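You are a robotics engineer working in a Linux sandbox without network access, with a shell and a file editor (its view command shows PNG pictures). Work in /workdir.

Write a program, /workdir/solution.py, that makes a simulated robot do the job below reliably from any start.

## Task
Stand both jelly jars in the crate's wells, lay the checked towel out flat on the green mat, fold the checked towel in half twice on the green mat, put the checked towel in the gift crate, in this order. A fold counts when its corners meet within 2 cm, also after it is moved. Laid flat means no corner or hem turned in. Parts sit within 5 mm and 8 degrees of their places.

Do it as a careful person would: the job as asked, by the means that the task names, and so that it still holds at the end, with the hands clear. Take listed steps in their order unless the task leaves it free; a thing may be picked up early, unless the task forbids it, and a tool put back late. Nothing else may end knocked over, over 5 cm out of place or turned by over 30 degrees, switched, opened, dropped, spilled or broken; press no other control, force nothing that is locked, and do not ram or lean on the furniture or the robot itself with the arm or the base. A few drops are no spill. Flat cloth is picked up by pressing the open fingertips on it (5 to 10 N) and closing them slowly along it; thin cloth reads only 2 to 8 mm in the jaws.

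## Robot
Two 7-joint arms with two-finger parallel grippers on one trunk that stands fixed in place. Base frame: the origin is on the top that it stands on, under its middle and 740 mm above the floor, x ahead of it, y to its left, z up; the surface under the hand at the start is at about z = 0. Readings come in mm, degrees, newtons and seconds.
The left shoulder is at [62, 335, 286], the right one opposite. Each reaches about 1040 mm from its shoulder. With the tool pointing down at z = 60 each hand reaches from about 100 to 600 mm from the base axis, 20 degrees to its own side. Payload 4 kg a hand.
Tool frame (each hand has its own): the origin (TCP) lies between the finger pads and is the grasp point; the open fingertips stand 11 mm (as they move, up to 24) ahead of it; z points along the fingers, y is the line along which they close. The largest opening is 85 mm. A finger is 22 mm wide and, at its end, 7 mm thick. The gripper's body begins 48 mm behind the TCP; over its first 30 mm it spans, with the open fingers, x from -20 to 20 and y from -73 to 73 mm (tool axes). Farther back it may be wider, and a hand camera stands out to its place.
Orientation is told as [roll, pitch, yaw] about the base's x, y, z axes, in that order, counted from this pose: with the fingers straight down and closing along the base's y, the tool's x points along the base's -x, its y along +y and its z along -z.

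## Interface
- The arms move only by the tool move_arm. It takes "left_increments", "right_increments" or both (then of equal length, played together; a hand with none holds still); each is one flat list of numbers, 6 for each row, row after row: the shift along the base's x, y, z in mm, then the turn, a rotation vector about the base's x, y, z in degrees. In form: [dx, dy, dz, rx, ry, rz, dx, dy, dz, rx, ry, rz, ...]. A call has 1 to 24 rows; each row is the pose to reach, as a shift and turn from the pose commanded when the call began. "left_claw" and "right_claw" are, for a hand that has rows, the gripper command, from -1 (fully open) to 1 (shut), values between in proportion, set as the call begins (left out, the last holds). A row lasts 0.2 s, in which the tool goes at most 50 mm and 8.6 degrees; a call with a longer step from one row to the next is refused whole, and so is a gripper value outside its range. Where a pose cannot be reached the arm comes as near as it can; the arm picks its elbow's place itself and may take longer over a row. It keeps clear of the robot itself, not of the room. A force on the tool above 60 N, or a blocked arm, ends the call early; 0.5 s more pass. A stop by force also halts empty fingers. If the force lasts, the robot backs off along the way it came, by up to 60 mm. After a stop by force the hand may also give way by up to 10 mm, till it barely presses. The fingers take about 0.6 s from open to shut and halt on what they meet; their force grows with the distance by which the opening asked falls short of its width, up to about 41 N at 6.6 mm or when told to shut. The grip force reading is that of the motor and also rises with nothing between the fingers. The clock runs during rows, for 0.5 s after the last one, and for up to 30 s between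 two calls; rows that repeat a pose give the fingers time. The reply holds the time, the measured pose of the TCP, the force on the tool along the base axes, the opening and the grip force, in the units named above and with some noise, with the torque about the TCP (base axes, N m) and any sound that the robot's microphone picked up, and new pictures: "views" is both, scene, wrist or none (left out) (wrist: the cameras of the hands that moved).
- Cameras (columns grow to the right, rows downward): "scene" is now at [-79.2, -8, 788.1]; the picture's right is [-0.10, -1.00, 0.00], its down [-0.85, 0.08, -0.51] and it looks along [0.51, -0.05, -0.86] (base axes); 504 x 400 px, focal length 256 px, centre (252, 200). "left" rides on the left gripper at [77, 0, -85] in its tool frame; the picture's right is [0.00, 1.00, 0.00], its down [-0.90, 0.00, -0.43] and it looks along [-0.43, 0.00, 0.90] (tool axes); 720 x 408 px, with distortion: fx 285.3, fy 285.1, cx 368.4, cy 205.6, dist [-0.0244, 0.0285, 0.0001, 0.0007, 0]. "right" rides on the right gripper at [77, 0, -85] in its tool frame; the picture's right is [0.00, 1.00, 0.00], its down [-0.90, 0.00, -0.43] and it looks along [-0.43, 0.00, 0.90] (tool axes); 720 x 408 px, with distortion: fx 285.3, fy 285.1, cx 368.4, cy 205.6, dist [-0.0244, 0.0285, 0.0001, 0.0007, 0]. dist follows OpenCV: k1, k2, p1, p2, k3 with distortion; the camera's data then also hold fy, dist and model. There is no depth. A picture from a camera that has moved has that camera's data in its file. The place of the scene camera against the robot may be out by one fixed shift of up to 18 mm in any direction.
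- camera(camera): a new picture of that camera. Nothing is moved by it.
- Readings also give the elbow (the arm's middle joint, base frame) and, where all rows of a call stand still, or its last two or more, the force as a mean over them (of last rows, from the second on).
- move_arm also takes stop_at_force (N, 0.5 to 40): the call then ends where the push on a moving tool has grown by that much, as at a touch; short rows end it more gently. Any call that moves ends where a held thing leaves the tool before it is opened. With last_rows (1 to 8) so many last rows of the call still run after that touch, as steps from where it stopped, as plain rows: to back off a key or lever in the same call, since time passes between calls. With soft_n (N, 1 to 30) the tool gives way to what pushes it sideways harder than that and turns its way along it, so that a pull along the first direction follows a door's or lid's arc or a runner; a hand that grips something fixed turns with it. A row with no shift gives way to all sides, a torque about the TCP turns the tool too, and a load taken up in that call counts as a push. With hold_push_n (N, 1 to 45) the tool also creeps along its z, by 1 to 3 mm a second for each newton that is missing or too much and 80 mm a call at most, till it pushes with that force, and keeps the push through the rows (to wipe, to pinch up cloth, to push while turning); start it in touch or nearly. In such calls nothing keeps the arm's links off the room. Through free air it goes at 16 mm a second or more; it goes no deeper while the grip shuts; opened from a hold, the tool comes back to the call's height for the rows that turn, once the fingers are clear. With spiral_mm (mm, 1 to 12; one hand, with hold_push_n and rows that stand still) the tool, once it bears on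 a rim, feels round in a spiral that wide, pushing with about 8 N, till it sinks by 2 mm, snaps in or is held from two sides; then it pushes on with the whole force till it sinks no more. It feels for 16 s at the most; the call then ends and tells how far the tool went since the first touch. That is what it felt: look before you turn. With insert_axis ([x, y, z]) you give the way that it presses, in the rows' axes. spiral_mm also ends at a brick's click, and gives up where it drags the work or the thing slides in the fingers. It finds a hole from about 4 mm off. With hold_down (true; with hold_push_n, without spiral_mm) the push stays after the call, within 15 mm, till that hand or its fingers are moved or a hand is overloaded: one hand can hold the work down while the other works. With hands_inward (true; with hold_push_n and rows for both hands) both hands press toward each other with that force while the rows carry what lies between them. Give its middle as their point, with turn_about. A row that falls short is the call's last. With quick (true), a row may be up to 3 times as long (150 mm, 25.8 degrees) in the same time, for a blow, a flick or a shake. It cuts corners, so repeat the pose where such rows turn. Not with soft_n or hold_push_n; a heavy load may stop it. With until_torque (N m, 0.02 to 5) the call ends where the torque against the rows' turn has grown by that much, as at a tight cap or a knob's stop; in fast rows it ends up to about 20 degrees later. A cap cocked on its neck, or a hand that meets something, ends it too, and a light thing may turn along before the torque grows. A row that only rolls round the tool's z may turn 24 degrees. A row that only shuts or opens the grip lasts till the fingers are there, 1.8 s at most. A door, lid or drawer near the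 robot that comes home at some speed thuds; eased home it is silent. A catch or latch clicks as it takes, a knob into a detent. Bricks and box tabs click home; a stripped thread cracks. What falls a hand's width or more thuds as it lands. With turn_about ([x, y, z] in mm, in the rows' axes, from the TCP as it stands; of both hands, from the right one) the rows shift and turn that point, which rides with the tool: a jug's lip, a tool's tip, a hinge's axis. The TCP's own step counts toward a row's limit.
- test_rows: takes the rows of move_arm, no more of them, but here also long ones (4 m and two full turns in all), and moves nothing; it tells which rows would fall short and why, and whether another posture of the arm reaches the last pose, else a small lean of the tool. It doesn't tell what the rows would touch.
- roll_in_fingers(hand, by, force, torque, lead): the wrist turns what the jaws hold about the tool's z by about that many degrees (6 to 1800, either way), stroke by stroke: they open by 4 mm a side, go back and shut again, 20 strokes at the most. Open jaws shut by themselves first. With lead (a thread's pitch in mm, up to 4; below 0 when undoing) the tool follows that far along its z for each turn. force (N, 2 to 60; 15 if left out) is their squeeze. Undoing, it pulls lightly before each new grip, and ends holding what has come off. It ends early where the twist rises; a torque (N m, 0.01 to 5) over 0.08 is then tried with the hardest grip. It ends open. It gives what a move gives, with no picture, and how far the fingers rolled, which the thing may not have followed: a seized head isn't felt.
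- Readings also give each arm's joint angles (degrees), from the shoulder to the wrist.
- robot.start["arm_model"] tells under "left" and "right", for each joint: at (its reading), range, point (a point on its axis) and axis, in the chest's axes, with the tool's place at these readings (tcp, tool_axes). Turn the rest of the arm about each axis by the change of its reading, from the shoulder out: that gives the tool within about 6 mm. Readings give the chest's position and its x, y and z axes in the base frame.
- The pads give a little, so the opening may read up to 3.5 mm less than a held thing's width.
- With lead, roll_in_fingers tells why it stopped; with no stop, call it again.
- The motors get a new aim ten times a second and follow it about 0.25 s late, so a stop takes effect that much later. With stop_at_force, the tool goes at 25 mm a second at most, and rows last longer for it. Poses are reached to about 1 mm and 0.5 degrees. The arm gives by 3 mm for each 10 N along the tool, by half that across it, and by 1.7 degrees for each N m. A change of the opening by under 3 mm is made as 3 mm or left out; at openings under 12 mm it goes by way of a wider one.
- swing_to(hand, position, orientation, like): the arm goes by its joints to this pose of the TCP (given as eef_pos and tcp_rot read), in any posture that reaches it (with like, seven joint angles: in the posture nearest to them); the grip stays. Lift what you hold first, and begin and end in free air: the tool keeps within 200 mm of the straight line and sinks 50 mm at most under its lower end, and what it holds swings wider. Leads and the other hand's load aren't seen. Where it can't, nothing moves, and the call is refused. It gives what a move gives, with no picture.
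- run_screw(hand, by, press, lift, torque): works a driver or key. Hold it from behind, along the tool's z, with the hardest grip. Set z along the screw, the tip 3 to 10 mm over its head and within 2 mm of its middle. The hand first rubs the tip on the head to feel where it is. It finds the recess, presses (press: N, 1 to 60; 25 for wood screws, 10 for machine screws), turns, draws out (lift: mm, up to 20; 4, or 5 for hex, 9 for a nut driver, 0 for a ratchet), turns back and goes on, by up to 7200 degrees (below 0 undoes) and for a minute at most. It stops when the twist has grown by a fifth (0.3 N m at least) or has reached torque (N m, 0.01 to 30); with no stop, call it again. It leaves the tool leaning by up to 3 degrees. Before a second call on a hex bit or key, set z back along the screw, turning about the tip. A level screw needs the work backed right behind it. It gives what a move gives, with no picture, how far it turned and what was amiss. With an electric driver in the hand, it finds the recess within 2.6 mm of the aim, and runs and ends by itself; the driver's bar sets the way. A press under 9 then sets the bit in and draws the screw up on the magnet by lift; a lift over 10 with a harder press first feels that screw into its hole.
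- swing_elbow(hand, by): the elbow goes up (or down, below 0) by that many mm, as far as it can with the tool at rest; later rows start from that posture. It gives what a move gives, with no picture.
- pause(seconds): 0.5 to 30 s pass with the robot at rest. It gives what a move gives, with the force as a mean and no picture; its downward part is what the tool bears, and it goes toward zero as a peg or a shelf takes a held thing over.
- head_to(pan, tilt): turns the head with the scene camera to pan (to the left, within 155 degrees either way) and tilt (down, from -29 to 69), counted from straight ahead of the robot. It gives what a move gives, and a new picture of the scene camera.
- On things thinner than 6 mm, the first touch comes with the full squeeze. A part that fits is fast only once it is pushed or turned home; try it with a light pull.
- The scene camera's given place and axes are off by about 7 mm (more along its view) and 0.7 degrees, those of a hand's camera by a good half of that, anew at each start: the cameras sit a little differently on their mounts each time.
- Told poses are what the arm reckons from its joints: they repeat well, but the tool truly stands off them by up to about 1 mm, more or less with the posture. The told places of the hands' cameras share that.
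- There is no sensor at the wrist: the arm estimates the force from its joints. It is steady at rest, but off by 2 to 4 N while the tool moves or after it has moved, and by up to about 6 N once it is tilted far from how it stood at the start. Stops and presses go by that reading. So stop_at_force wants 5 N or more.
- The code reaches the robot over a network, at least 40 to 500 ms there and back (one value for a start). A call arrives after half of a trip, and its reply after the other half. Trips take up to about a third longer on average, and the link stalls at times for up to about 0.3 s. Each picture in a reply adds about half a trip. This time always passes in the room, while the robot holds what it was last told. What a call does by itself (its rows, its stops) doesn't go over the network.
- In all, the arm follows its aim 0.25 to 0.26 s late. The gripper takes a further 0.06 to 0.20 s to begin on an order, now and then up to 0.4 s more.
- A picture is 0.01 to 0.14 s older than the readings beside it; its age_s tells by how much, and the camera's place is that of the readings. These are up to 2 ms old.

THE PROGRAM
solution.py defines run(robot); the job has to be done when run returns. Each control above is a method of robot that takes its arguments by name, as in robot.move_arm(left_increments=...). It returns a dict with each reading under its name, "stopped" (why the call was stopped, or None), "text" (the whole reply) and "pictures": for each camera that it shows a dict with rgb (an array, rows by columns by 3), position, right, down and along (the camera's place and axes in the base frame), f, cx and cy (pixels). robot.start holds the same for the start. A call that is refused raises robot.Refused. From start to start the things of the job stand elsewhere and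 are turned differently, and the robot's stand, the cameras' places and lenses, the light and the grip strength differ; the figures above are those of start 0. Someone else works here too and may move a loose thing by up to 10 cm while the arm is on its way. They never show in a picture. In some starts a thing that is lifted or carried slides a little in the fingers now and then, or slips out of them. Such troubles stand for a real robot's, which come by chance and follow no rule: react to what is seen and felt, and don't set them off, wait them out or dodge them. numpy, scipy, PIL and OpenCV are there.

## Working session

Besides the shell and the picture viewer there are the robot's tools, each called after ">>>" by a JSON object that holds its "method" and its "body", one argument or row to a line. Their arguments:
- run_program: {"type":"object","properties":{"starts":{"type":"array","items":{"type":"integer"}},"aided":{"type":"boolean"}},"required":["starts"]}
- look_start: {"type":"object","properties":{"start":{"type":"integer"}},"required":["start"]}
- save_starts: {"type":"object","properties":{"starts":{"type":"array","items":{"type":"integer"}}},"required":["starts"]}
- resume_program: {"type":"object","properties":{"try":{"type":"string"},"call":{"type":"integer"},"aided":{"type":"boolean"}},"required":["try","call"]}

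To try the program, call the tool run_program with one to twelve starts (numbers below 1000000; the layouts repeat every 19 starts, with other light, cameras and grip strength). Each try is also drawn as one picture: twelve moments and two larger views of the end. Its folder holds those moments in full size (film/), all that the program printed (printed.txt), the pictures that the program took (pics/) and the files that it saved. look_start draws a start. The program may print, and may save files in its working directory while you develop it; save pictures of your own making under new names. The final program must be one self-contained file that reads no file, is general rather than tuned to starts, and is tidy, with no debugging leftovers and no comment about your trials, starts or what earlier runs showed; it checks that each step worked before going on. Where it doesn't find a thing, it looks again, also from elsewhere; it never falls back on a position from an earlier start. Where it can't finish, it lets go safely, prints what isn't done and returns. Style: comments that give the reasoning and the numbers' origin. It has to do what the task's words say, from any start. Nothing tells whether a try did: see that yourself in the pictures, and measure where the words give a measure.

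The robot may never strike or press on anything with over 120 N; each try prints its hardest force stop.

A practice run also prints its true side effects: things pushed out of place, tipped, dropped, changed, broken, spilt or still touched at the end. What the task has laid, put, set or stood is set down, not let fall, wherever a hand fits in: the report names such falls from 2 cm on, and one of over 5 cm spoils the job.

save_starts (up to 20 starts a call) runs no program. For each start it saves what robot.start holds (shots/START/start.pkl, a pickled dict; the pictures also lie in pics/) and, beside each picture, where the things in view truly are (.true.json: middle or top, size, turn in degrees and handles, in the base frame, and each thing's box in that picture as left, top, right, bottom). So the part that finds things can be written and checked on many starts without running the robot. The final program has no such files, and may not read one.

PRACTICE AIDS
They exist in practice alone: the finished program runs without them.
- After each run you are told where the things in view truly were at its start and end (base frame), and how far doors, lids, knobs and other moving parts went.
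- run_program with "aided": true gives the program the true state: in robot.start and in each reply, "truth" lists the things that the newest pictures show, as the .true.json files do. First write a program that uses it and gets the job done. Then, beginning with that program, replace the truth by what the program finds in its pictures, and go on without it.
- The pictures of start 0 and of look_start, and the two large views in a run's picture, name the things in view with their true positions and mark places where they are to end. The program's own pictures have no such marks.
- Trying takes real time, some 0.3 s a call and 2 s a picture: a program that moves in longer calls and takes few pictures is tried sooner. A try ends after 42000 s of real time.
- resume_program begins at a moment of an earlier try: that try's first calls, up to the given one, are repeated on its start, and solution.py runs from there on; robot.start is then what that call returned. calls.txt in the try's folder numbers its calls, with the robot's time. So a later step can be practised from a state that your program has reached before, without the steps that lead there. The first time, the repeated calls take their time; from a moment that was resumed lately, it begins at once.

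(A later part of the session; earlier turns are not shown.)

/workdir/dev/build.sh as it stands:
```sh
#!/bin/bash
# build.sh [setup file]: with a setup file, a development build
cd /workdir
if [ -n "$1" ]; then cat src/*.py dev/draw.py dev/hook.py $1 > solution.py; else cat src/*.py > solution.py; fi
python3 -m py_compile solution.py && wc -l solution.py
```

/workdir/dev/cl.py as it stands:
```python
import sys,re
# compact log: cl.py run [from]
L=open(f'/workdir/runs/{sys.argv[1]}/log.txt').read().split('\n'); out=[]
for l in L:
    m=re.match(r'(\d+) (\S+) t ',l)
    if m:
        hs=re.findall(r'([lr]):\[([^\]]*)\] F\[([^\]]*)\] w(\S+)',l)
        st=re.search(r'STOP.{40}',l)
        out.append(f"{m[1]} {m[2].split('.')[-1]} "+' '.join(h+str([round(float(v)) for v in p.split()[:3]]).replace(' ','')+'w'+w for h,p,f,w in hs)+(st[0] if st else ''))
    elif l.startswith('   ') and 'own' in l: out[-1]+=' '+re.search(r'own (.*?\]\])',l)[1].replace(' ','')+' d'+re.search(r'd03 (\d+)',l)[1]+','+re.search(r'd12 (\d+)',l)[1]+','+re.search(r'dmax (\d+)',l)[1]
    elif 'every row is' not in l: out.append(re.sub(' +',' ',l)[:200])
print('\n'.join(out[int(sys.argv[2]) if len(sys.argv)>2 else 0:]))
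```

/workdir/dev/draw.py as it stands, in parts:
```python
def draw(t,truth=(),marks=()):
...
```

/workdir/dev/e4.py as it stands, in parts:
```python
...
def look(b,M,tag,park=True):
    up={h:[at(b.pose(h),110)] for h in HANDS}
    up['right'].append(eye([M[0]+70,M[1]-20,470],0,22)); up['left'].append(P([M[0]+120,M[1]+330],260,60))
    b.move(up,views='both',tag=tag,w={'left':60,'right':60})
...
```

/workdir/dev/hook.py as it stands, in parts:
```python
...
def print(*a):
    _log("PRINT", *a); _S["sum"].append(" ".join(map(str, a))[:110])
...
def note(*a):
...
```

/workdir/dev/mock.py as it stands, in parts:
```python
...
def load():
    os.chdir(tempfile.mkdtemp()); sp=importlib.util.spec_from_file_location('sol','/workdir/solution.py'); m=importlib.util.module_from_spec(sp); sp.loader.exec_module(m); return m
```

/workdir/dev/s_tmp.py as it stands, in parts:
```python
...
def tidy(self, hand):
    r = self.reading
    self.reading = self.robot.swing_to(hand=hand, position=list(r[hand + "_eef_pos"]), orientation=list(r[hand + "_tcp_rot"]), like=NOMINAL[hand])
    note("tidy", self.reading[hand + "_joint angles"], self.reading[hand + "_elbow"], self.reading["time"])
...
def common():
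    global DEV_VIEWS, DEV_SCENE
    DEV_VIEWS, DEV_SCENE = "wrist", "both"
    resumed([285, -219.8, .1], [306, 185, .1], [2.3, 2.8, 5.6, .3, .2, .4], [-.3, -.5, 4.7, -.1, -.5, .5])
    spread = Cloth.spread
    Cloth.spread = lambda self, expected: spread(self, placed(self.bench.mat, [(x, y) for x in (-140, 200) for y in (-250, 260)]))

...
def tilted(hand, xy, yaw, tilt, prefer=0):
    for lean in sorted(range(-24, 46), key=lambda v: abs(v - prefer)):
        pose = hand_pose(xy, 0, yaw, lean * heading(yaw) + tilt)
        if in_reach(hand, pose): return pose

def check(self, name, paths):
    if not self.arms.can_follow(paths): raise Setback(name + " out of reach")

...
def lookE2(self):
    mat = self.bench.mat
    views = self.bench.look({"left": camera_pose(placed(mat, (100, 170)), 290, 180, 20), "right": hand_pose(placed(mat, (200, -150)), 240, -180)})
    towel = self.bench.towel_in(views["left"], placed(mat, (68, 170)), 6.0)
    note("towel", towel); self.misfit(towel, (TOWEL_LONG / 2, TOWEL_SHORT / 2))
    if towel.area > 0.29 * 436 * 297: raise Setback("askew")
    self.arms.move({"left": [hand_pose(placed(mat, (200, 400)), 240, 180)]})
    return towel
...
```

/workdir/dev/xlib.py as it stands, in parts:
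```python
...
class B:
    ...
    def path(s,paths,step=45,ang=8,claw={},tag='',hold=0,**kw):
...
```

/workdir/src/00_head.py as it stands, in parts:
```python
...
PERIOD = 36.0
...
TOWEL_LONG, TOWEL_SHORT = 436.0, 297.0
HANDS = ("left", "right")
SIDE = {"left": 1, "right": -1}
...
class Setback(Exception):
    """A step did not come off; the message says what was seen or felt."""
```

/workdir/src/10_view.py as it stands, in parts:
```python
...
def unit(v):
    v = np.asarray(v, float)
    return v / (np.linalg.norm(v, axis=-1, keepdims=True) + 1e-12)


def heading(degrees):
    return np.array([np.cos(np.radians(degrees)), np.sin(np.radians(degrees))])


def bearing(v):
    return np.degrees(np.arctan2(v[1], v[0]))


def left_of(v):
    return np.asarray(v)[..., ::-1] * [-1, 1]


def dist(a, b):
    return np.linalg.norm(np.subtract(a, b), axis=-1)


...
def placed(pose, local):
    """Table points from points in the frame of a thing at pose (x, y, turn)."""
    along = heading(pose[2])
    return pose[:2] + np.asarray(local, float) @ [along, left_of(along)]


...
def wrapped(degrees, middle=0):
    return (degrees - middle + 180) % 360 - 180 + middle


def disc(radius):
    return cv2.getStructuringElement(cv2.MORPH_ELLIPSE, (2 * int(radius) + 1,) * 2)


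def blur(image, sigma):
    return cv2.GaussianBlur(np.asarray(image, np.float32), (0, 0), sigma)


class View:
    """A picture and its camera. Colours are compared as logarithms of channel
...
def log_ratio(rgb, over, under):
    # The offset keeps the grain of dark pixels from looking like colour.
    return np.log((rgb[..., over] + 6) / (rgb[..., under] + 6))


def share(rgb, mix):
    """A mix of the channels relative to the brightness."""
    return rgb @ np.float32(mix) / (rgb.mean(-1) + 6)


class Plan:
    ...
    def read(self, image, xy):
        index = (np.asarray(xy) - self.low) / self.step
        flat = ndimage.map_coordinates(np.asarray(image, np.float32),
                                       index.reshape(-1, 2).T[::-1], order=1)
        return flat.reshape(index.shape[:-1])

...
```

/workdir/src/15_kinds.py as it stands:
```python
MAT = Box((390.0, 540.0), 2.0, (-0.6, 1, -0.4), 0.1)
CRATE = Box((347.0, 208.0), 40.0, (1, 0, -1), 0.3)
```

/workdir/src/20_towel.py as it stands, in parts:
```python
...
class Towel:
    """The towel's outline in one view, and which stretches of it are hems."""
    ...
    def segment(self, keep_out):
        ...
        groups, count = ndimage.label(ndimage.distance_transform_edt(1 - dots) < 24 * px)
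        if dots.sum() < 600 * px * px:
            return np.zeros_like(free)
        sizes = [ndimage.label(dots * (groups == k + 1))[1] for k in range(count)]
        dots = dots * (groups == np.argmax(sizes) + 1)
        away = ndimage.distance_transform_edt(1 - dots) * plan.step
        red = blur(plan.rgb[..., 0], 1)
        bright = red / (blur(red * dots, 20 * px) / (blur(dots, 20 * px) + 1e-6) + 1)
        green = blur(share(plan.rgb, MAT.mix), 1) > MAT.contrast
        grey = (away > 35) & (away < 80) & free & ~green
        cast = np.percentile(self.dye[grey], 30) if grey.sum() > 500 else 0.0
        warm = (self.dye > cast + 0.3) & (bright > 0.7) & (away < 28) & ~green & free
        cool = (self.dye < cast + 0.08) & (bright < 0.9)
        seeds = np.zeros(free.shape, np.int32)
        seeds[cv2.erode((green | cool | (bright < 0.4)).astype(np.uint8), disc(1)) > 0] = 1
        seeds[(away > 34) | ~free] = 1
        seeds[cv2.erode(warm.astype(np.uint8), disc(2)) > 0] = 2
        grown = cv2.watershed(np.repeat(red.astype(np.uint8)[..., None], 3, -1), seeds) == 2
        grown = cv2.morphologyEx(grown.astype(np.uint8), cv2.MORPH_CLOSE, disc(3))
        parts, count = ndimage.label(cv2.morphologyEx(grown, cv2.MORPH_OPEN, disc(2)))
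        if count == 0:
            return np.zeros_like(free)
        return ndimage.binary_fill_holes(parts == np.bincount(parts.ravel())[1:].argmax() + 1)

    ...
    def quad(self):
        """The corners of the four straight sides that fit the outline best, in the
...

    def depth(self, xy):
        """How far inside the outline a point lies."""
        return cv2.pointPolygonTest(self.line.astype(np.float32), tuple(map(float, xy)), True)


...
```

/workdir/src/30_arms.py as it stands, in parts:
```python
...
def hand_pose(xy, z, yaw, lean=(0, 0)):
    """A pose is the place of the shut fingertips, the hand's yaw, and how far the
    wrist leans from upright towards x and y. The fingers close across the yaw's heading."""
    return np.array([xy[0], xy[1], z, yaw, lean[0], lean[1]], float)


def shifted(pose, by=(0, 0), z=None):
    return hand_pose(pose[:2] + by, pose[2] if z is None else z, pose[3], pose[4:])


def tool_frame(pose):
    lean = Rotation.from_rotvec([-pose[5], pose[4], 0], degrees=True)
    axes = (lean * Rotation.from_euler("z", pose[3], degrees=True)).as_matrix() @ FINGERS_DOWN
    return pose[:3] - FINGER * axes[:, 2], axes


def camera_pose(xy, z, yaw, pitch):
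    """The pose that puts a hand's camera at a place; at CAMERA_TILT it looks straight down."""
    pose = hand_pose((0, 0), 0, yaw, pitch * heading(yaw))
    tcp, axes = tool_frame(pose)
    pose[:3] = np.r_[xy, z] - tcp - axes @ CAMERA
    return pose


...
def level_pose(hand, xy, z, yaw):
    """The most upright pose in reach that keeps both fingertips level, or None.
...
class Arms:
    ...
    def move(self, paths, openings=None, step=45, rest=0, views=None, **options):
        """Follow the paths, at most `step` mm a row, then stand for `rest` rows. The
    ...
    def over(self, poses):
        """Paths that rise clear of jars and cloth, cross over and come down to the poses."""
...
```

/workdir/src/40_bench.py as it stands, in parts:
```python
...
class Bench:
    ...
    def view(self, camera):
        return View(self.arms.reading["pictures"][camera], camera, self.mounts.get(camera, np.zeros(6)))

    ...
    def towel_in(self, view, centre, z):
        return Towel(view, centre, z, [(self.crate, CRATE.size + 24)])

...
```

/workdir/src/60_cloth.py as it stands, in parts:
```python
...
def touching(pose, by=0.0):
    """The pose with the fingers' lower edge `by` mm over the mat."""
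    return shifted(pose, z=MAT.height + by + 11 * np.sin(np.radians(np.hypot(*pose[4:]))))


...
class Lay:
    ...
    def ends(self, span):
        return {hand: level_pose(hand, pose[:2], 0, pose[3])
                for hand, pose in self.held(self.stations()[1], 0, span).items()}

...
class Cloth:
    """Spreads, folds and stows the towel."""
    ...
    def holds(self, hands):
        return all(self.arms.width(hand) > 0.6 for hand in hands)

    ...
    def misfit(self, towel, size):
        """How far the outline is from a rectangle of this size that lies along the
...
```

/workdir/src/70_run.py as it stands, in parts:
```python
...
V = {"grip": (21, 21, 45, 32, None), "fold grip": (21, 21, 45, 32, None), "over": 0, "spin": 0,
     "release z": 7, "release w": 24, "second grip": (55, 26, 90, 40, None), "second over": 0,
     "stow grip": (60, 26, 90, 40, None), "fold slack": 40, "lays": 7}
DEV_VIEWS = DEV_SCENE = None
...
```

```bash
cd /workdir; cat dev/tedge.py dev/ttow.py dev/draw.py dev/mont.py dev/vl.py; ls runs/021_start5 | head -60; ls runs/*/p*look*right.png runs/*/p*look*left.png | wc -l; nproc
```

```text
import sys,json,cv2,numpy as np
exec(''.join(open(f'/workdir/src/{f}').read() for f in ('00_head.py','10_view.py','15_kinds.py','20_towel.py')))
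exec(open('/workdir/dev/draw.py').read())
ims=[]
for f in sys.argv[1:]:
    j=json.load(open(f+'.json')); p=j['cam']; p['rgb']=cv2.imread(f+'.png')[...,::-1]
    cam=f.split('_')[-1]
    v=View(p,cam,np.array({'left':[2.3, 2.8, 5.6, .3, .2, .4],'right':[-.3, -.5, 4.7, -.1, -.5, .5]}[cam]))
    t=Towel(v,(353,-60),4.0)
    own=[x for x in j['truth'] if 'towel' in x['name']][0]['own_corners']
    ims.append(draw(t,own))
cv2.imwrite('/workdir/view/m.png',np.hstack(ims))
import sys,time,json,glob; sys.path.insert(0,'/workdir/dev')
exec(''.join(open(f).read() for f in sorted(glob.glob('/workdir/src/[012]*.py'))))
from vl import load
exec(open('/workdir/dev/draw.py').read())
np.set_printoptions(precision=2,suppress=True,linewidth=200)
fs=sorted(glob.glob('/workdir/runs/005_start*/*flat*_right.png')); ims=[]
for f in fs:
    p,T=load(f); v=View(p,'right'); M=np.array(T['green mat']['top'][:2]); c=T.get('gift crate',{'centre':M+[18,405],'yaw':90})
    t0=time.time(); t=Towel(v,M+[40,0],3,[(np.r_[c['centre'][:2],c['yaw']-90],(380,260))]); dt=time.time()-t0
    im=draw(t,T.get('checked towel',{}).get('own_corners',[]))[130:500,90:580].copy()
    cv2.putText(im,f.split('runs/')[1][4:-10]+f' {t.area/436/297:.2f} {T["checked towel"]["lies_open"]} {dt:.1f}s',(4,14),0,.45,(0,255,255)); ims.append(im)
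while len(ims)%20: ims.append(ims[0]*0)
for n in range(0,len(ims),20): cv2.imwrite(f'/workdir/view/t{n//20}.png',np.vstack([np.hstack(ims[i:i+4]) for i in range(n,n+20,4)]))

def draw(t,truth=(),marks=()):
    im=t.plan.rgb[...,::-1].astype(np.uint8).transpose(1,0,2)[::-1,::-1].copy(); H,W=im.shape[:2]
    def px(xy):
        i=np.round((np.array(xy[:2])-t.plan.low)/t.plan.step).astype(int); return (int(W-1-i[1]),int(H-1-i[0]))
    if t.area:
        for q,w,n in zip(t.line,t.hem,left_of(t.tangent)):
            cv2.line(im,px(q),px(q-n*(1+10*abs(w))),(0,0,0) if abs(w)<.55 else (0,255,0) if w>0 else (255,0,255),1)
        for p in t.tips():
            cv2.circle(im,px(p.point),3,(0,0,255),-1)
            for h in p.hems: cv2.line(im,px(p.point),px(p.point+40*h),(255,0,0),2)
            if p.quality: cv2.putText(im,f'{p.quality:.1f}',px(p.point+25*p.inward),0,.5,(0,0,0),2)
        for (s,a,b),c in zip(ranked_pairs(t),((255,255,0),(160,120,0))):
            cv2.line(im,px(a.point),px(b.point),c,1); cv2.putText(im,f'{s:.0f}',px((a.point+b.point)/2),0,.45,c,2)
    for i,q in enumerate(truth): cv2.circle(im,px(q),6,(255,255,255),1); cv2.putText(im,str(i),px(np.array(q[:2])+[6,-6]),0,.45,(255,0,0),1)
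    for q in marks: cv2.drawMarker(im,px(q),(0,0,0),cv2.MARKER_CROSS,9,2)
    return im
import sys, cv2, numpy as np
# usage: mont.py out cols scale files...
out,cols,sc=sys.argv[1],int(sys.argv[2]),float(sys.argv[3])
ims=[]
for f in sys.argv[4:]:
    im=cv2.imread(f); im=cv2.resize(im,None,fx=sc,fy=sc,interpolation=cv2.INTER_AREA if sc<1 else cv2.INTER_CUBIC)
    cv2.putText(im,f.split('/')[-1][:-4],(4,14),0,0.5,(0,255,255),1); ims.append(im)
H=max(i.shape[0] for i in ims); W=max(i.shape[1] for i in ims)
ims=[cv2.copyMakeBorder(i,0,H-i.shape[0],0,W-i.shape[1],0) for i in ims]
while len(ims)%cols: ims.append(np.zeros_like(ims[0]))
cv2.imwrite(out,np.vstack([np.hstack(ims[j:j+cols]) for j in range(0,len(ims),cols)]))
import json, cv2, numpy as np, glob
def load(png):
    j=json.load(open(png[:-4]+'.json')); cam=j.get('cam',j); p=dict(cam); p['rgb']=cv2.imread(png)[...,::-1].copy()
    return p,{t['name']+('_top' if t['name']=='gift crate' and 'top' in t else ''):t for t in (j.get('truth') or [])}
def project(p,X):
    R=np.array([p['right'],p['down'],p['along']]); c=(X-np.array(p['position']))@R.T
    x,y=c[...,0]/c[...,2],c[...,1]/c[...,2]; k=p.get('dist') or [0]*5; r=x*x+y*y; g=1+k[0]*r+k[1]*r*r+k[4]*r**3
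    u=x*g+2*k[2]*x*y+k[3]*(r+2*x*x); v=y*g+k[2]*(r+2*y*y)+2*k[3]*x*y
    return np.stack([p['f']*u+p['cx'],p.get('fy',p['f'])*v+p['cy']],-1)
def rect(p,x0,x1,y0,y1,z,res=1.):
    xs=np.arange(x1,x0,-res); ys=np.arange(y1,y0,-res); X=np.stack(np.broadcast_arrays(xs[:,None],ys[None],z),-1).astype(float)
    uv=project(p,X).astype(np.float32); return cv2.remap(p['rgb'],uv[...,0],uv[...,1],cv2.INTER_CUBIC)
calls.txt
film
film.png
log.txt
p002_look_left.json
p002_look_left.png
p002_look_right.json
p002_look_right.png
p008_pinch2_left.json
p008_pinch2_left.png
p008_pinch2_right.json
p008_pinch2_right.png
p009_pinch2_left.json
p009_pinch2_left.png
p009_pinch2_right.json
p009_pinch2_right.png
p011_hang_and_lay_left.json
p011_hang_and_lay_left.png
p011_hang_and_lay_right.json
p011_hang_and_lay_right.png
p012_hang_and_lay_left.json
p012_hang_and_lay_left.png
p012_hang_and_lay_right.json
p012_hang_and_lay_right.png
p013_hang_and_lay_left.json
p013_hang_and_lay_left.png
p013_hang_and_lay_right.json
p013_hang_and_lay_right.png
p015_look_left.json
p015_look_left.png
p015_look_right.json
p015_look_right.png
p019_pinch2_left.json
p019_pinch2_left.png
p019_pinch2_right.json
p019_pinch2_right.png
p020_pinch2_left.json
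p020_pinch2_left.png
p020_pinch2_right.json
p020_pinch2_right.png
p022_hang_and_lay_left.json
p022_hang_and_lay_left.png
p022_hang_and_lay_right.json
p022_hang_and_lay_right.png
p023_hang_and_lay_left.json
p023_hang_and_lay_left.png
p023_hang_and_lay_right.json
p023_hang_and_lay_right.png
p024_hang_and_lay_left.json
p024_hang_and_lay_left.png
p024_hang_and_lay_right.json
p024_hang_and_lay_right.png
p026_look_left.json
p026_look_left.png
p026_look_right.json
p026_look_right.png
pics
printed.txt
solution.py
t01_002.png
388
2
```

View /workdir/runs/021_start5/p015_look_left.png

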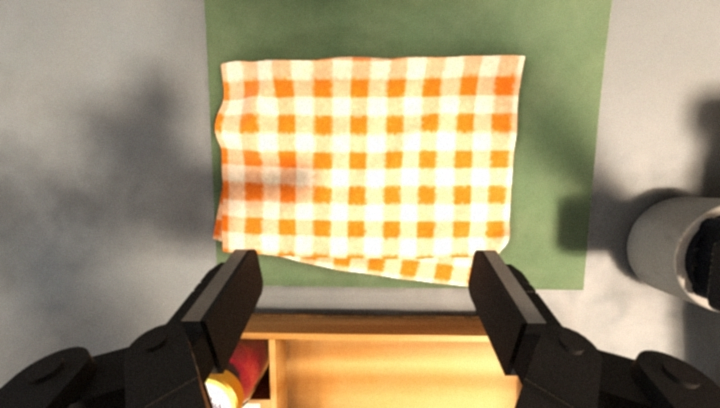

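```bash
cd /workdir; python3 - <<'E'
s=open('src/20_towel.py').read()
s=s.replace("""        green = blur(share(plan.rgb, MAT.mix), 1) > MAT.contrast
""","""        # Overexposed orange turns yellow-green, but the mat is far darker.
        green = (blur(share(plan.rgb, MAT.mix), 1) > MAT.contrast) & (bright < 0.75)
""")
open('src/20_towel.py','w').write(s)
E
python3 dev/tedge.py runs/021_start5/p015_look_left runs/021_start5/p026_look_left; python3 -c "
import cv2
im=cv2.imread('view/m.png'); print(im.shape); cv2.imwrite('view/m.png',im[120:520])"; python3 dev/cl.py 021_start5 | cut -c1-200; cat dev/s6.py dev/s9.py
```

```text
(640, 1344, 3)
2 look l[420,200,260]w85.2 r[462,-214,299]w85.2
TOWEL 2 area 0.97 open 0.98 top 15.0 own [[174, -423, 5], [456, -417, 3], [461, 10, 13], [183, 3, 3]] d03 426 d12 427 d01 282 d23 278 dmax 520
NOTE quad [[165.0, -423.0], [460.0, -418.0], [467.0, 14.0], [176.0, 14.0]] sides [294.8 432.4 291.1 436.7] lacking [6.7 4.4 5.3 7.7] area 0.974
3 tidy 
NOTE tidy [-11.4, 46.9, -59.3, 57.6, 22.9, 114.2, 140.9] [356.1, -397.9, 577.0] 266.1
5 pinch2 l[221,-153,153]w56.5 r[441,-198,158]w56.5
6 pinch2 l[196,-199,69]w56.5 r[438,-195,70]w56.5
7 pinch2 l[196,-199,8]w56.5 r[439,-198,7]w56.5
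8 pinch2 l[196,-199,0]w56.8 r[440,-197,0]w56.5
9 pinch2 l[196,-197,4]w2.8 r[442,-193,8]w6.5
10 pinch2 l[195,-197,22]w2.8 r[438,-196,19]w2.8
11 hang_and_lay l[195,81,207]w2.8 r[439,83,208]w2.8 [[194,37,3],[475,80,31],[465,80,23],[180,70,31]] d45,13,295
12 hang_and_lay l[195,-164,14]w2.8 r[438,-164,14]w2.8 [[193,47,3],[477,-4,11],[468,9,10],[181,9,4]] d40,16,296
13 hang_and_lay l[195,-173,14]w35.5 r[438,-173,13]w35.5 [[193,47,3],[477,-4,11],[468,10,10],[181,7,4]] d42,17,296
14 hang_and_lay l[194,-172,71]w35.5 r[437,-173,71]w35.5
15 look l[317,-34,172]w85.2 r[466,-409,239]w85.2
TOWEL 15 area 0.25 open 0.49 top 36.0 own [[193, 47, 3], [477, -4, 11], [468, 10, 10], [181, 7, 4]] d03 42 d12 17 d01 289 d23 287 dmax 296
NOTE quad [[170.0, -186.0], [463.0, -178.0], [475.0, -5.0], [175.0, -10.0]] sides [293.6 174.1 299.9 176.2] lacking [ 2.6 2.4 4.3 67.9] area 0.505
NOTE E by phase [np.float64(1.7), np.float64(0.9), np.float64(1.1), np.float64(6.9), np.float64(0.2)]
17 pinch2 l[323,-51,69]w56.0 r[316,-175,70]w56.0
18 pinch2 l[323,-50,10]w56.0 r[317,-175,9]w56.0
19 pinch2 l[323,-53,3]w56.5 r[317,-174,1]w56.0
20 pinch2 l[325,-54,8]w5.2 r[318,-174,5]w2.8
21 pinch2 l[323,-51,21]w2.0 r[316,-175,24]w2.5
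22 hang_and_lay l[290,-159,139]w2.0 r[416,-158,138]w2.5 [[253,-120,3],[425,-41,11],[217,-137,23],[236,-170,17]] d55,229,229
23 hang_and_lay l[291,-1,14]w2.0 r[414,-1,13]w2.5 [[268,-133,3],[427,-39,3],[226,-112,3],[239,-122,3]] d31,214,214
24 hang_and_lay l[291,7,13]w36.0 r[414,7,13]w36.5 [[268,-133,3],[428,-40,3],[226,-112,3],[240,-123,3]] d30,214,214
25 hang_and_lay l[291,7,70]w36.0 r[414,7,71]w36.5
26 look l[349,-51,162]w85.2 r[485,-370,239]w84.8
TOWEL 26 area 0.26 open 0.28 top 43.0 own [[268, -133, 3], [428, -39, 3], [226, -112, 3], [239, -123, 3]] d03 31 d12 215 d01 186 d23 17 dmax 215
NOTE quad [[226.0, -126.0], [479.0, -155.0], [419.0, 17.0], [214.0, 15.0]] sides [254.6 181.6 204.6 141.4] lacking [ 9.5 28.8 6.8 1.6] area 1.029
27 lookE2 l[485,181,240]w85.2
29 straddle l[390,3,69]w48.5 r[243,-11,68]w48.0
30 straddle l[390,4,10]w48.5 r[243,-13,9]w48.0
PRINT Not done: the right hand fell short
31 let_go l[392,2,140]w48.5 r[245,-11,139]w48.0

def setup(k):
    global DEV_VIEWS, DEV_SCENE
    DEV_VIEWS, DEV_SCENE = "wrist", "scene"
    order = [0, 1, 3, 9, 14, 5, 10, 15, 4, 7, 11, 6]
    i = order.index(k) if k in order else 0
    G = [(21, 21, 45, 32, None), (17, 17, 45, 24, None), (13, 22, 90, 32, None), (13, 16, 90, 22, None), (22, 13, 0, 32, None), (12, 12, 45, 36, None)]
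    V["grip"] = V["fold grip"] = G[i % 6]
    if i in (6, 7): V["spin"] = 90
    if i >= 6: V["second grip"] = V["stow grip"] = (60, 34, 90, 56, None)
    _log("start", k, V); _S["sum"].append(f"k{k} v{i%6}")
def probe(self, towel):
    arms = self.arms
    nr, fr, fl, nl = towel.quad()
    hem, crease = (nr + fr) / 2, (nl + fl) / 2; out = unit(crease - hem)
    poses = {"left": level_pose("left", crease - 9 * out, 0, bearing(out) + 180), "right": level_pose("right", hem + 16 * out, 0, bearing(out) - 180)}
    for force, w, steps in ((22, 60, 1), (4, 85, 1), (10, 60, 8), (34, 85, 1)):
        note("probe", force, w, steps)
        arms.move(arms.over({h: shifted(p, z=45) for h, p in poses.items()}) if force == 22 else {h: [shifted(p, z=30)] for h, p in poses.items()}, dict.fromkeys(HANDS, w), rest=2)
        arms.move({h: [shifted(p, z=7 - 8 * (w > 70))] for h, p in poses.items()}, step=30)
        arms.move(dict.fromkeys(HANDS, []), rest=4, hold_push_n=force)
        for k in range(steps):
            arms.move(dict.fromkeys(HANDS, []), dict.fromkeys(HANDS, w * (1 - (k + 1) / steps)), rest=3 if k == steps - 1 else 0, hold_push_n=force)
        arms.move({h: [shifted(arms.pose(h), z=35)] for h in HANDS}, step=15, views="wrist")
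        arms.move({h: [shifted(p, z=9)] for h, p in poses.items()}, step=20)
        arms.move(dict.fromkeys(HANDS, []), rest=3, hold_push_n=6)
        arms.move(dict.fromkeys(HANDS, []), dict.fromkeys(HANDS, min(85, w + 14)), rest=3, hold_push_n=6, views="wrist")
    raise Setback("end")
def setup(k):
    common(); after_B1(); Cloth.fold_across = probe
```

View /workdir/view/m.png

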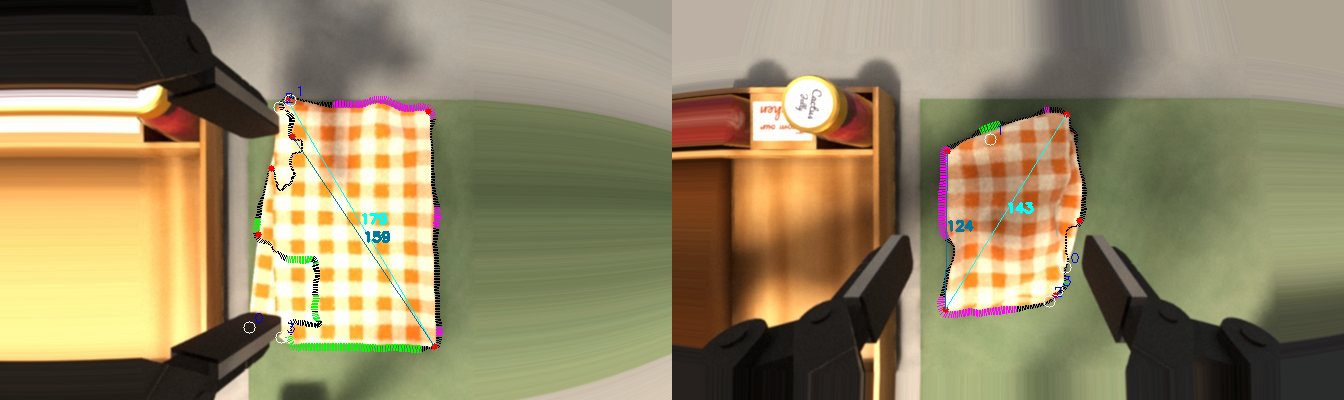

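```bash
cd /workdir; python3 - <<'E'
import cv2,numpy as np
im=cv2.imread('runs/021_start5/p015_look_left.png')[...,::-1]
for y in (229,247,212,195): print(y,[tuple(int(v) for v in im[y,x]) for x in range(392,470,6)])
import json
exec(''.join(open(f'/workdir/src/{f}').read() for f in ('00_head.py','10_view.py','15_kinds.py','20_towel.py')))
f='runs/021_start5/p015_look_left'
j=json.load(open(f+'.json')); p=j['cam']; p['rgb']=im
v=View(p,'left',np.array([2.3, 2.8, 5.6, .3, .2, .4])); t=Towel(v,(353,-60),4.0)
plan=t.plan; px=1/plan.step
yellow = blur(log_ratio(plan.rgb, 1, 2), 2 * px)
a=cv2.morphologyEx(yellow, cv2.MORPH_TOPHAT, disc(15 * px)) > 0.25
b=log_ratio(plan.rgb, 0, 1) > 0.2
o=np.stack([a,b,t.mask],-1).astype(np.uint8)*255
cv2.imwrite('view/m.png',np.hstack([o[200:480,140:460],plan.rgb[200:480,140:460,::-1].astype(np.uint8)]))
E
```

```text
229 [(255, 169, 45), (249, 180, 71), (254, 255, 188), (255, 255, 196), (255, 229, 144), (251, 164, 42), (255, 164, 44), (255, 218, 138), (249, 244, 179), (255, 254, 189), (255, 237, 156), (255, 179, 55), (255, 187, 62)]
247 [(255, 255, 191), (254, 253, 206), (255, 255, 255), (255, 255, 255), (255, 255, 229), (255, 255, 202), (254, 255, 196), (255, 255, 240), (254, 255, 254), (255, 255, 255), (255, 255, 222), (255, 255, 204), (255, 254, 197)]
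212 [(255, 254, 190), (254, 255, 199), (254, 253, 253), (255, 255, 255), (255, 255, 238), (255, 254, 190), (254, 255, 195), (255, 254, 226), (254, 254, 253), (252, 252, 253), (255, 255, 241), (255, 247, 182), (251, 247, 181)]
195 [(251, 172, 45), (250, 189, 80), (253, 252, 191), (255, 254, 191), (255, 241, 165), (252, 170, 45), (255, 172, 48), (252, 193, 90), (254, 255, 191), (255, 253, 190), (253, 238, 158), (255, 174, 49), (255, 178, 52)]
```

View /workdir/view/m.png

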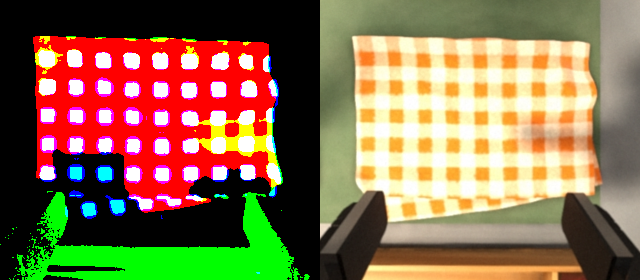

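```bash
cd /workdir; cp src/20_towel.py dev/old_towel.py; python3 - <<'E'
s=open('src/20_towel.py').read()
old=s[s.index("        seeds[cv2.erode((green"):s.index("        grown = cv2.morphologyEx(grown.astype")]
new='''        seeds[cv2.erode((green | cool | (bright < 0.4)).astype(np.uint8), disc(1)) > 0] = 1
        seeds[away > 34] = 1
        seeds[cv2.erode(warm.astype(np.uint8), disc(2)) > 0] = 2
        # What is out of sight seeds neither side, and its black border lets nothing through.
        relief = np.repeat((red * free).astype(np.uint8)[..., None], 3, -1)
        grown = (cv2.watershed(relief, seeds * free) == 2) & free
'''
s=s.replace(old,new)
open('src/20_towel.py','w').write(s)
E
cat > dev/tseg.py <<'E'
import sys,time,json,glob; sys.path.insert(0,'/workdir/dev')
exec(''.join(open(f'/workdir/src/{f}').read() for f in ('00_head.py','10_view.py','15_kinds.py')))
exec(open('/workdir/dev/old_towel.py').read()); Old=Towel
exec(open('/workdir/src/20_towel.py').read())
from vl import load
exec(open('/workdir/dev/draw.py').read())
fs=sorted(glob.glob('/workdir/runs/00[56]_start*/*look_right.png')+glob.glob('/workdir/runs/005_start*/*flat*_right.png')+glob.glob('/workdir/runs/021*/p015_look_left.png')); ims=[]; n=0
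for f in fs:
    p,T=load(f)
    if 'checked towel' not in T or 'green mat' not in T: continue
    v=View(p,f.split('_')[-1][:-4]); M=np.array(T['green mat']['top'][:2]); keep=[(np.r_[M+[18,405],0],(371,232))]
    a,b=Old(v,M+[40,0],3,keep),Towel(v,M+[40,0],3,keep); n+=1
    if abs(a.area-b.area)>900:
        print(f[14:],round(a.area/1295),round(b.area/1295),T['checked towel']['lies_open'])
        ims+=[cv2.resize(draw(t)[80:540,60:620],None,fx=.6,fy=.6,interpolation=cv2.INTER_AREA) for t in (a,b)]
print(n)
ims=ims[:24]
while len(ims)%4: ims.append(ims[0]*0)
cv2.imwrite('/workdir/view/m.png',np.vstack([np.hstack(ims[i:i+4]) for i in range(0,len(ims),4)]))
E
timeout 570 python3 dev/tseg.py
```

```text
005_start0/p022_flat1_right.png 22 23 0.34
005_start1/p022_flat1_right.png 21 23 0.33
005_start14/p023_flat1_right.png 33 34 0.42
005_start15/p011_flat0_right.png 23 25 0.35
005_start15/p024_flat1_right.png 14 16 0.18
006_start10/p004_look_right.png 13 14 0.23
006_start10/p027_look_right.png 14 15 0.23
006_start10/p030_look_right.png 13 14 0.23
006_start10/p033_look_right.png 14 15 0.23
006_start11/p004_look_right.png 9 9 0.23
006_start11/p005_look_right.png 8 9 0.23
006_start11/p029_look_right.png 9 10 0.23
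006_start11/p031_look_right.png 8 9 0.23
006_start11/p032_look_right.png 9 10 0.23
006_start11/p034_look_right.png 8 9 0.23
006_start14/p004_look_right.png 12 13 0.21
006_start14/p005_look_right.png 12 13 0.21
006_start14/p027_look_right.png 12 13 0.21
006_start14/p028_look_right.png 12 13 0.21
006_start14/p047_look_right.png 12 13 0.21
006_start14/p048_look_right.png 12 13 0.21
006_start14/p060_look_right.png 12 13 0.21
006_start15/p003_look_right.png 10 10 0.21
006_start15/p039_look_right.png 1 2 0.21
006_start3/p003_look_right.png 9 10 0.2
006_start3/p004_look_right.png 5 6 0.2
006_start3/p005_look_right.png 5 6 0.2
006_start3/p016_look_right.png 5 6 0.2
006_start3/p017_look_right.png 5 6 0.2
006_start3/p018_look_right.png 5 6 0.2
006_start3/p019_look_right.png 5 6 0.2
006_start3/p020_look_right.png 5 6 0.2
006_start3/p022_look_right.png 5 6 0.2
006_start4/p004_look_right.png 12 13 0.21
006_start4/p018_look_right.png 12 12 0.21
006_start4/p022_look_right.png 12 13 0.21
006_start4/p024_look_right.png 12 12 0.21
006_start4/p034_look_right.png 12 13 0.21
006_start4/p036_look_right.png 12 13 0.21
006_start4/p037_look_right.png 12 13 0.21
006_start4/p040_look_right.png 12 12 0.21
006_start6/p003_look_right.png 17 18 0.22
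006_start9/p003_look_right.png 13 14 0.23
021_start5/p015_look_left.png 44 48 0.49
198
```

View /workdir/view/m.png

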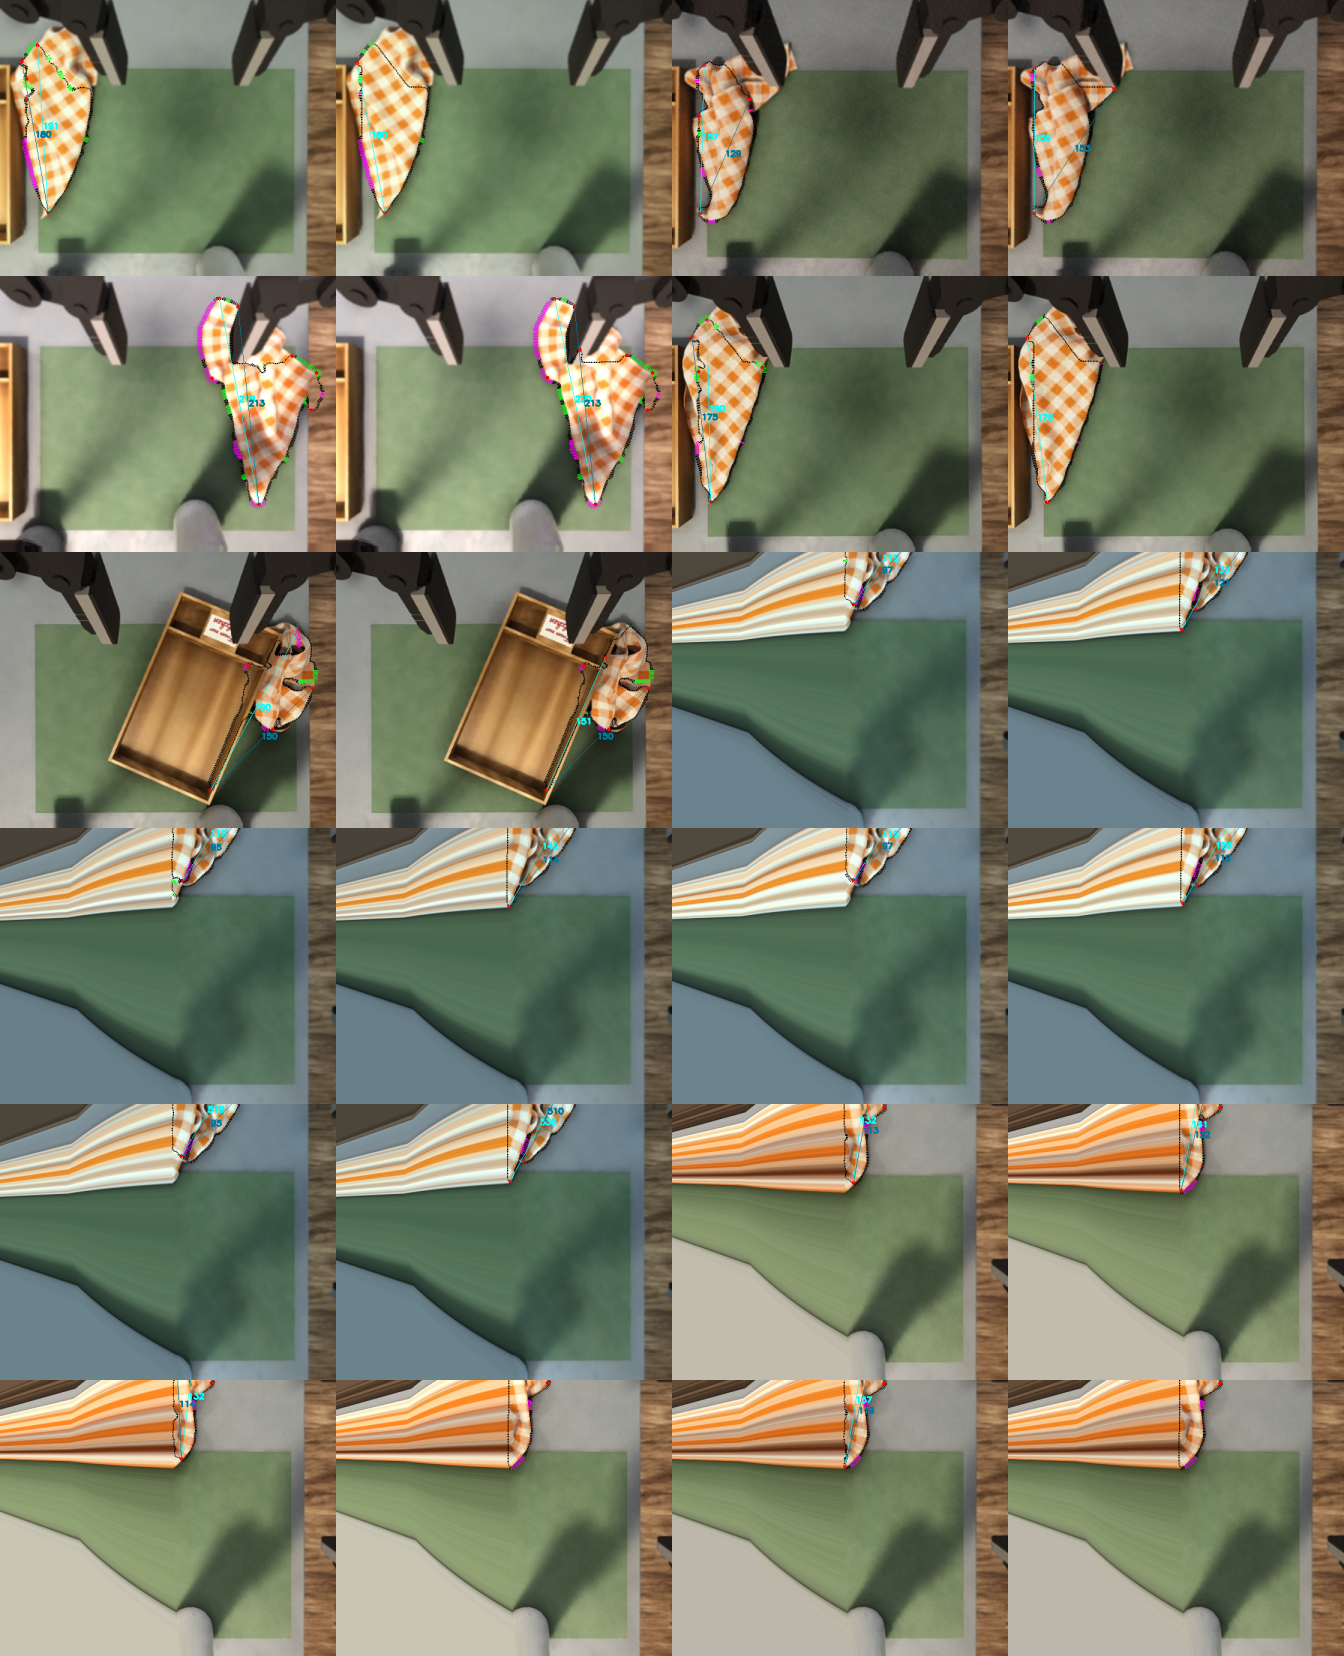

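```bash
cd /workdir; python3 - <<'E'
s=open('src/20_towel.py').read()
s=s.replace('''    def depth(self, xy):
''','''    def stripe_edge(self, point, along):
        """The nearest point, going along or against a direction, where a stripe begins or ends."""
        run, band = np.arange(-PERIOD, PERIOD, 1.0), np.arange(-PERIOD / 4, PERIOD / 4, 2.0)
        strip = self.plan.read(self.dye, point + run[:, None, None] * along + band[:, None] * left_of(along))
        strip = np.minimum(strip, 1.6).mean(1)
        middle = np.angle((strip - strip.mean()) @ np.exp(2j * np.pi * run / PERIOD)) * PERIOD / (2 * np.pi)
        return point + (middle % (PERIOD / 2) - PERIOD / 4) * along

    def depth(self, xy):
''')
open('src/20_towel.py','w').write(s)
E
cat > dev/tstripe.py <<'E'
import sys,time,json,glob; sys.path.insert(0,'/workdir/dev')
exec(''.join(open(f'/workdir/src/{f}').read() for f in ('00_head.py','10_view.py','15_kinds.py','20_towel.py')))
from vl import load
np.set_printoptions(precision=1,suppress=True,linewidth=200)
for f in sys.argv[1:]:
    p,T=load(f); cam=f.split('_')[-1][:-4]
    v=View(p,cam,np.array({'left':[2.3, 2.8, 5.6, .3, .2, .4],'right':[-.3, -.5, 4.7, -.1, -.5, .5]}[cam]))
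    t=Towel(v,(320,-150),3.5); q=t.quad(); print(f,q.round().tolist(),T['checked towel']['own_corners'])
    for a,b in zip(q,np.roll(q,-1,0)):
        al=unit(b-a); L=dist(a,b); m=(a+b)/2+25*left_of(al)
        print(' side',round(L),'edges at',np.array([(t.stripe_edge(m+k*al,al)-m)@al for k in (-108,-72,-36,0,36,72,108) if abs(k)<L/2-38]))
E
python3 dev/tstripe.py runs/021_start5/p002_look_right.png runs/015_start5/p017_look_right.png
```

```text
runs/021_start5/p002_look_right.png [[165.0, -422.0], [460.0, -418.0], [467.0, 14.0], [177.0, 14.0]] [[174.0, -423.0, 5.0], [456.0, -417.0, 3.0], [461.0, 10.0, 13.0], [183.0, 3.0, 3.0]]
 side 295 edges at [-106.9  -76.   -39.3   -3.4   32.5   68.4  104.4]
 side 432 edges at [-107.1  -71.9  -36.4   -1.3   33.6   69.3  105. ]
 side 290 edges at [-66.5 -31.5   4.1  39.6  75.5]
 side 436 edges at [-106.8  -70.7  -34.6    1.3   37.6   73.7  109.5]
runs/015_start5/p017_look_right.png [[156.0, -205.0], [464.0, -202.0], [458.0, 22.0], [164.0, 19.0]] [[163.0, -199.0, 16.0], [453.0, -200.0, 3.0], [463.0, -195.0, 3.0], [169.0, -198.0, 10.0]]
 side 308 edges at [-111.2  -75.5  -39.1   -3.2   32.6   68.7  104.9]
 side 224 edges at [-71.  -34.5   2.   38.   75.2]
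 side 294 edges at [-104.4  -69.2  -34.9    0.5   36.4   72.   107.4]
 side 225 edges at [-76.1 -39.3  -3.4  32.9  68.9]
```

```bash
cd /workdir; cat > dev/x12.py <<'E'
def midpoint(towel, a, b, inset):
    along = unit(b - a)
    point = towel.stripe_edge((a + b) / 2 + 25 * left_of(along), along)
    near = np.abs((towel.line - point) @ along) < 35
    near &= towel.tangent @ along > 0.8
    depth = np.median((point - towel.line[near]) @ left_of(along))
    note("midpoint", point, "shift", round((point - (a + b) / 2) @ along, 1), "depth", round(depth, 1))
    return point + (inset - depth) * left_of(along)

def backed(pose, by):
    pose = pose.copy(); pose[:3] -= by * tool_frame(pose)[1][:, 2]; return pose

def pinch3(self, poses, opening, press):
    arms = self.arms
    arms.move(arms.over({hand: backed(touching(pose), 60) for hand, pose in poses.items()}) if arms.pose("right")[2] > 100 else {hand: [backed(touching(pose), 30)] for hand, pose in poses.items()}, dict.fromkeys(poses, opening))
    arms.move({hand: [backed(touching(pose), 6)] for hand, pose in poses.items()}, step=35, views=DEV_VIEWS)
    arms.move(dict.fromkeys(poses, []), rest=3, hold_push_n=press, views=DEV_VIEWS)
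    arms.move(dict.fromkeys(poses, []), dict.fromkeys(poses, opening / 2), rest=2, hold_push_n=press, views=DEV_VIEWS)
    arms.move(dict.fromkeys(poses, []), dict.fromkeys(poses, 0), rest=3, hold_push_n=press, views=DEV_VIEWS)
    arms.move({hand: [shifted(arms.pose(hand), z=28)] for hand in poses}, step=15, views=DEV_VIEWS)
    if not self.holds(poses): raise Setback("the fingers shut on nothing")

def hang_and_lay(self, name, poses, goal, turn, drop, opening, press, before=None):
    arms = self.arms
    start = np.mean([poses[h][:2] for h in HANDS], 0); way = heading(goal[2])
    def at(hand, middle, part, z):
        pivot = np.r_[0, 0, part * turn]
        return hand_pose(middle + placed(pivot, poses[hand][:2] - start), z, poses[hand][3] + part * turn, placed(pivot, poses[hand][4:]))
    run = V["run"] * drop; first = goal[:2] - run * way
    up = {hand: [at(hand, start, 0, drop + 22)] + [at(hand, start + p * (first - start), p, drop + 22) for p in (.33, .67, 1)] for hand in HANDS}
    down = {hand: [at(hand, goal[:2] - back * way, 1, z) for back, z in ((0.66 * run, 0.76 * drop), (22, 32), (0, V["end z"]))] for hand in HANDS}
    check(self, name, {hand: arms.over(poses)[hand] + up[hand] + down[hand] for hand in HANDS})
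    if before: before()
    pinch3(self, poses, opening, press)
    arms.move(up, step=28, views="wrist", rest=2); arms.move(down, step=22, views="wrist")
    arms.move({hand: [shifted(arms.pose(hand), 8 * way)] for hand in HANDS}, dict.fromkeys(HANDS, 36), rest=1, views="wrist")
    arms.move({hand: [shifted(arms.pose(hand), z=70)] for hand in HANDS}, step=30)

def foldE1(self, towel):
    arms, mat = self.arms, self.bench.mat
    if abs(arms.reading["right_joint angles"][0]) > 110: arms.tidy("right")
    nr, fr, fl, nl = towel.quad()
    centres = {"left": midpoint(towel, nl, nr, V["inset"]), "right": midpoint(towel, fr, fl, V["inset"])}
    out = unit(centres["right"] - centres["left"])
    poses = {hand: level_pose(hand, centres[hand], 0, bearing(out) + 180 * SIDE[hand]) for hand in HANDS}
    hang_and_lay(self, "fold 1", poses, np.r_[placed(mat, (32, 38)), mat[2] - 90], wrapped(mat[2] - bearing(out)), TOWEL_LONG / 2 - 25, V["open1"], 7)
    return lookE1(self)

def lookE1(self):
    mat = self.bench.mat
    views = self.bench.look({"left": camera_pose(placed(mat, (32, 185)), 340, 90, 20), "right": hand_pose(placed(mat, (180, -190)), 240, -150)})
    return seeE1(self)

def seeE1(self):
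    towel = self.bench.towel_in(self.bench.view("left"), placed(self.bench.mat, (32, 137)), 4.0)
    note("towel", towel); self.misfit(towel, (TOWEL_SHORT, TOWEL_LONG / 2))
    return towel

def foldE2(self, towel):
    arms, mat = self.arms, self.bench.mat
    nr, fr, fl, nl = towel.quad()
    crease, hem = midpoint(towel, nr, fr, 0), midpoint(towel, fl, nl, 0)
    out = unit(hem - crease); lean = V["lean2"]
    def corner_at(inside): return tilted("left", hem - (inside + 11 * np.cos(np.radians(lean))) * out, bearing(out), 0, lean)
    poses = {"left": corner_at(V["hem in"]), "right": tilted("right", crease + V["crease in"] * out, bearing(out) - 360, 0, V["crease lean"])}
    def slide():
        pose = touching(corner_at(V["slide from"]))
        arms.move(arms.over({"left": backed(pose, 50), "right": backed(touching(poses["right"]), 60)}), dict.fromkeys(HANDS, V["open2"]))
        arms.move({"left": [backed(pose, 7)]}, step=35, views="wrist")
        arms.move({"left": []}, rest=3, hold_push_n=V["slide press"], views="wrist")
        arms.move({"left": [shifted(arms.pose("left"), -V["slide"] * out)]}, step=5, rest=1, hold_push_n=V["slide press"], views="wrist")
        arms.move({"left": [backed(arms.pose("left"), 30)]}, step=15, views="wrist")
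    hang_and_lay(self, "fold 2", poses, np.r_[placed(mat, (68, 218)), mat[2] + 90], wrapped(mat[2] + 180 - bearing(out)), TOWEL_SHORT / 2 - V["open2"] / 2, V["open2"], V["press2"], slide)
    return lookE2(self)

def after_E1():
    Cloth.spread = lambda self, expected: seeE1(self); Cloth.fold_lengthwise = lambda self, towel: towel
Cloth.fold_lengthwise, Cloth.fold_across = foldE1, foldE2
E
cat > dev/s7.py <<'E'
def setup(k):
    common()
    V.update({"inset": 25, "open1": 51, "run": 1.3, "end z": 13, "hem in": 1, "crease in": 8, "lean2": 14, "crease lean": -6, "open2": 51, "press2": 8,
              "slide from": 8, "slide": 13, "slide press": 5,
              "most tilt": 1.8, "parts": (.22, .45, .7, 1), "thick3": 5.2,
              "open3": 48, "outside3": 4, "insets3": (25, 25), "press3": 10, "tilt3": 6, "end y3": 10, "wall z": 15, "release w3": 44})
E
cat dev/x8.py dev/x9.py dev/x10.py dev/x11.py dev/x12.py dev/s7.py > dev/s_tmp.py; dev/build.sh dev/s_tmp.py; sed -n 100,106p runs/021_start5/calls.txt | cut -c1-120
```

```text
1922 solution.py
100 249.0 s move_arm
101 250.3 s move_arm
102 250.6 s test_rows
103 254.2 s move_arm
104 254.4 s test_rows
105 255.8 s move_arm
106 266.1 s swing_to
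```

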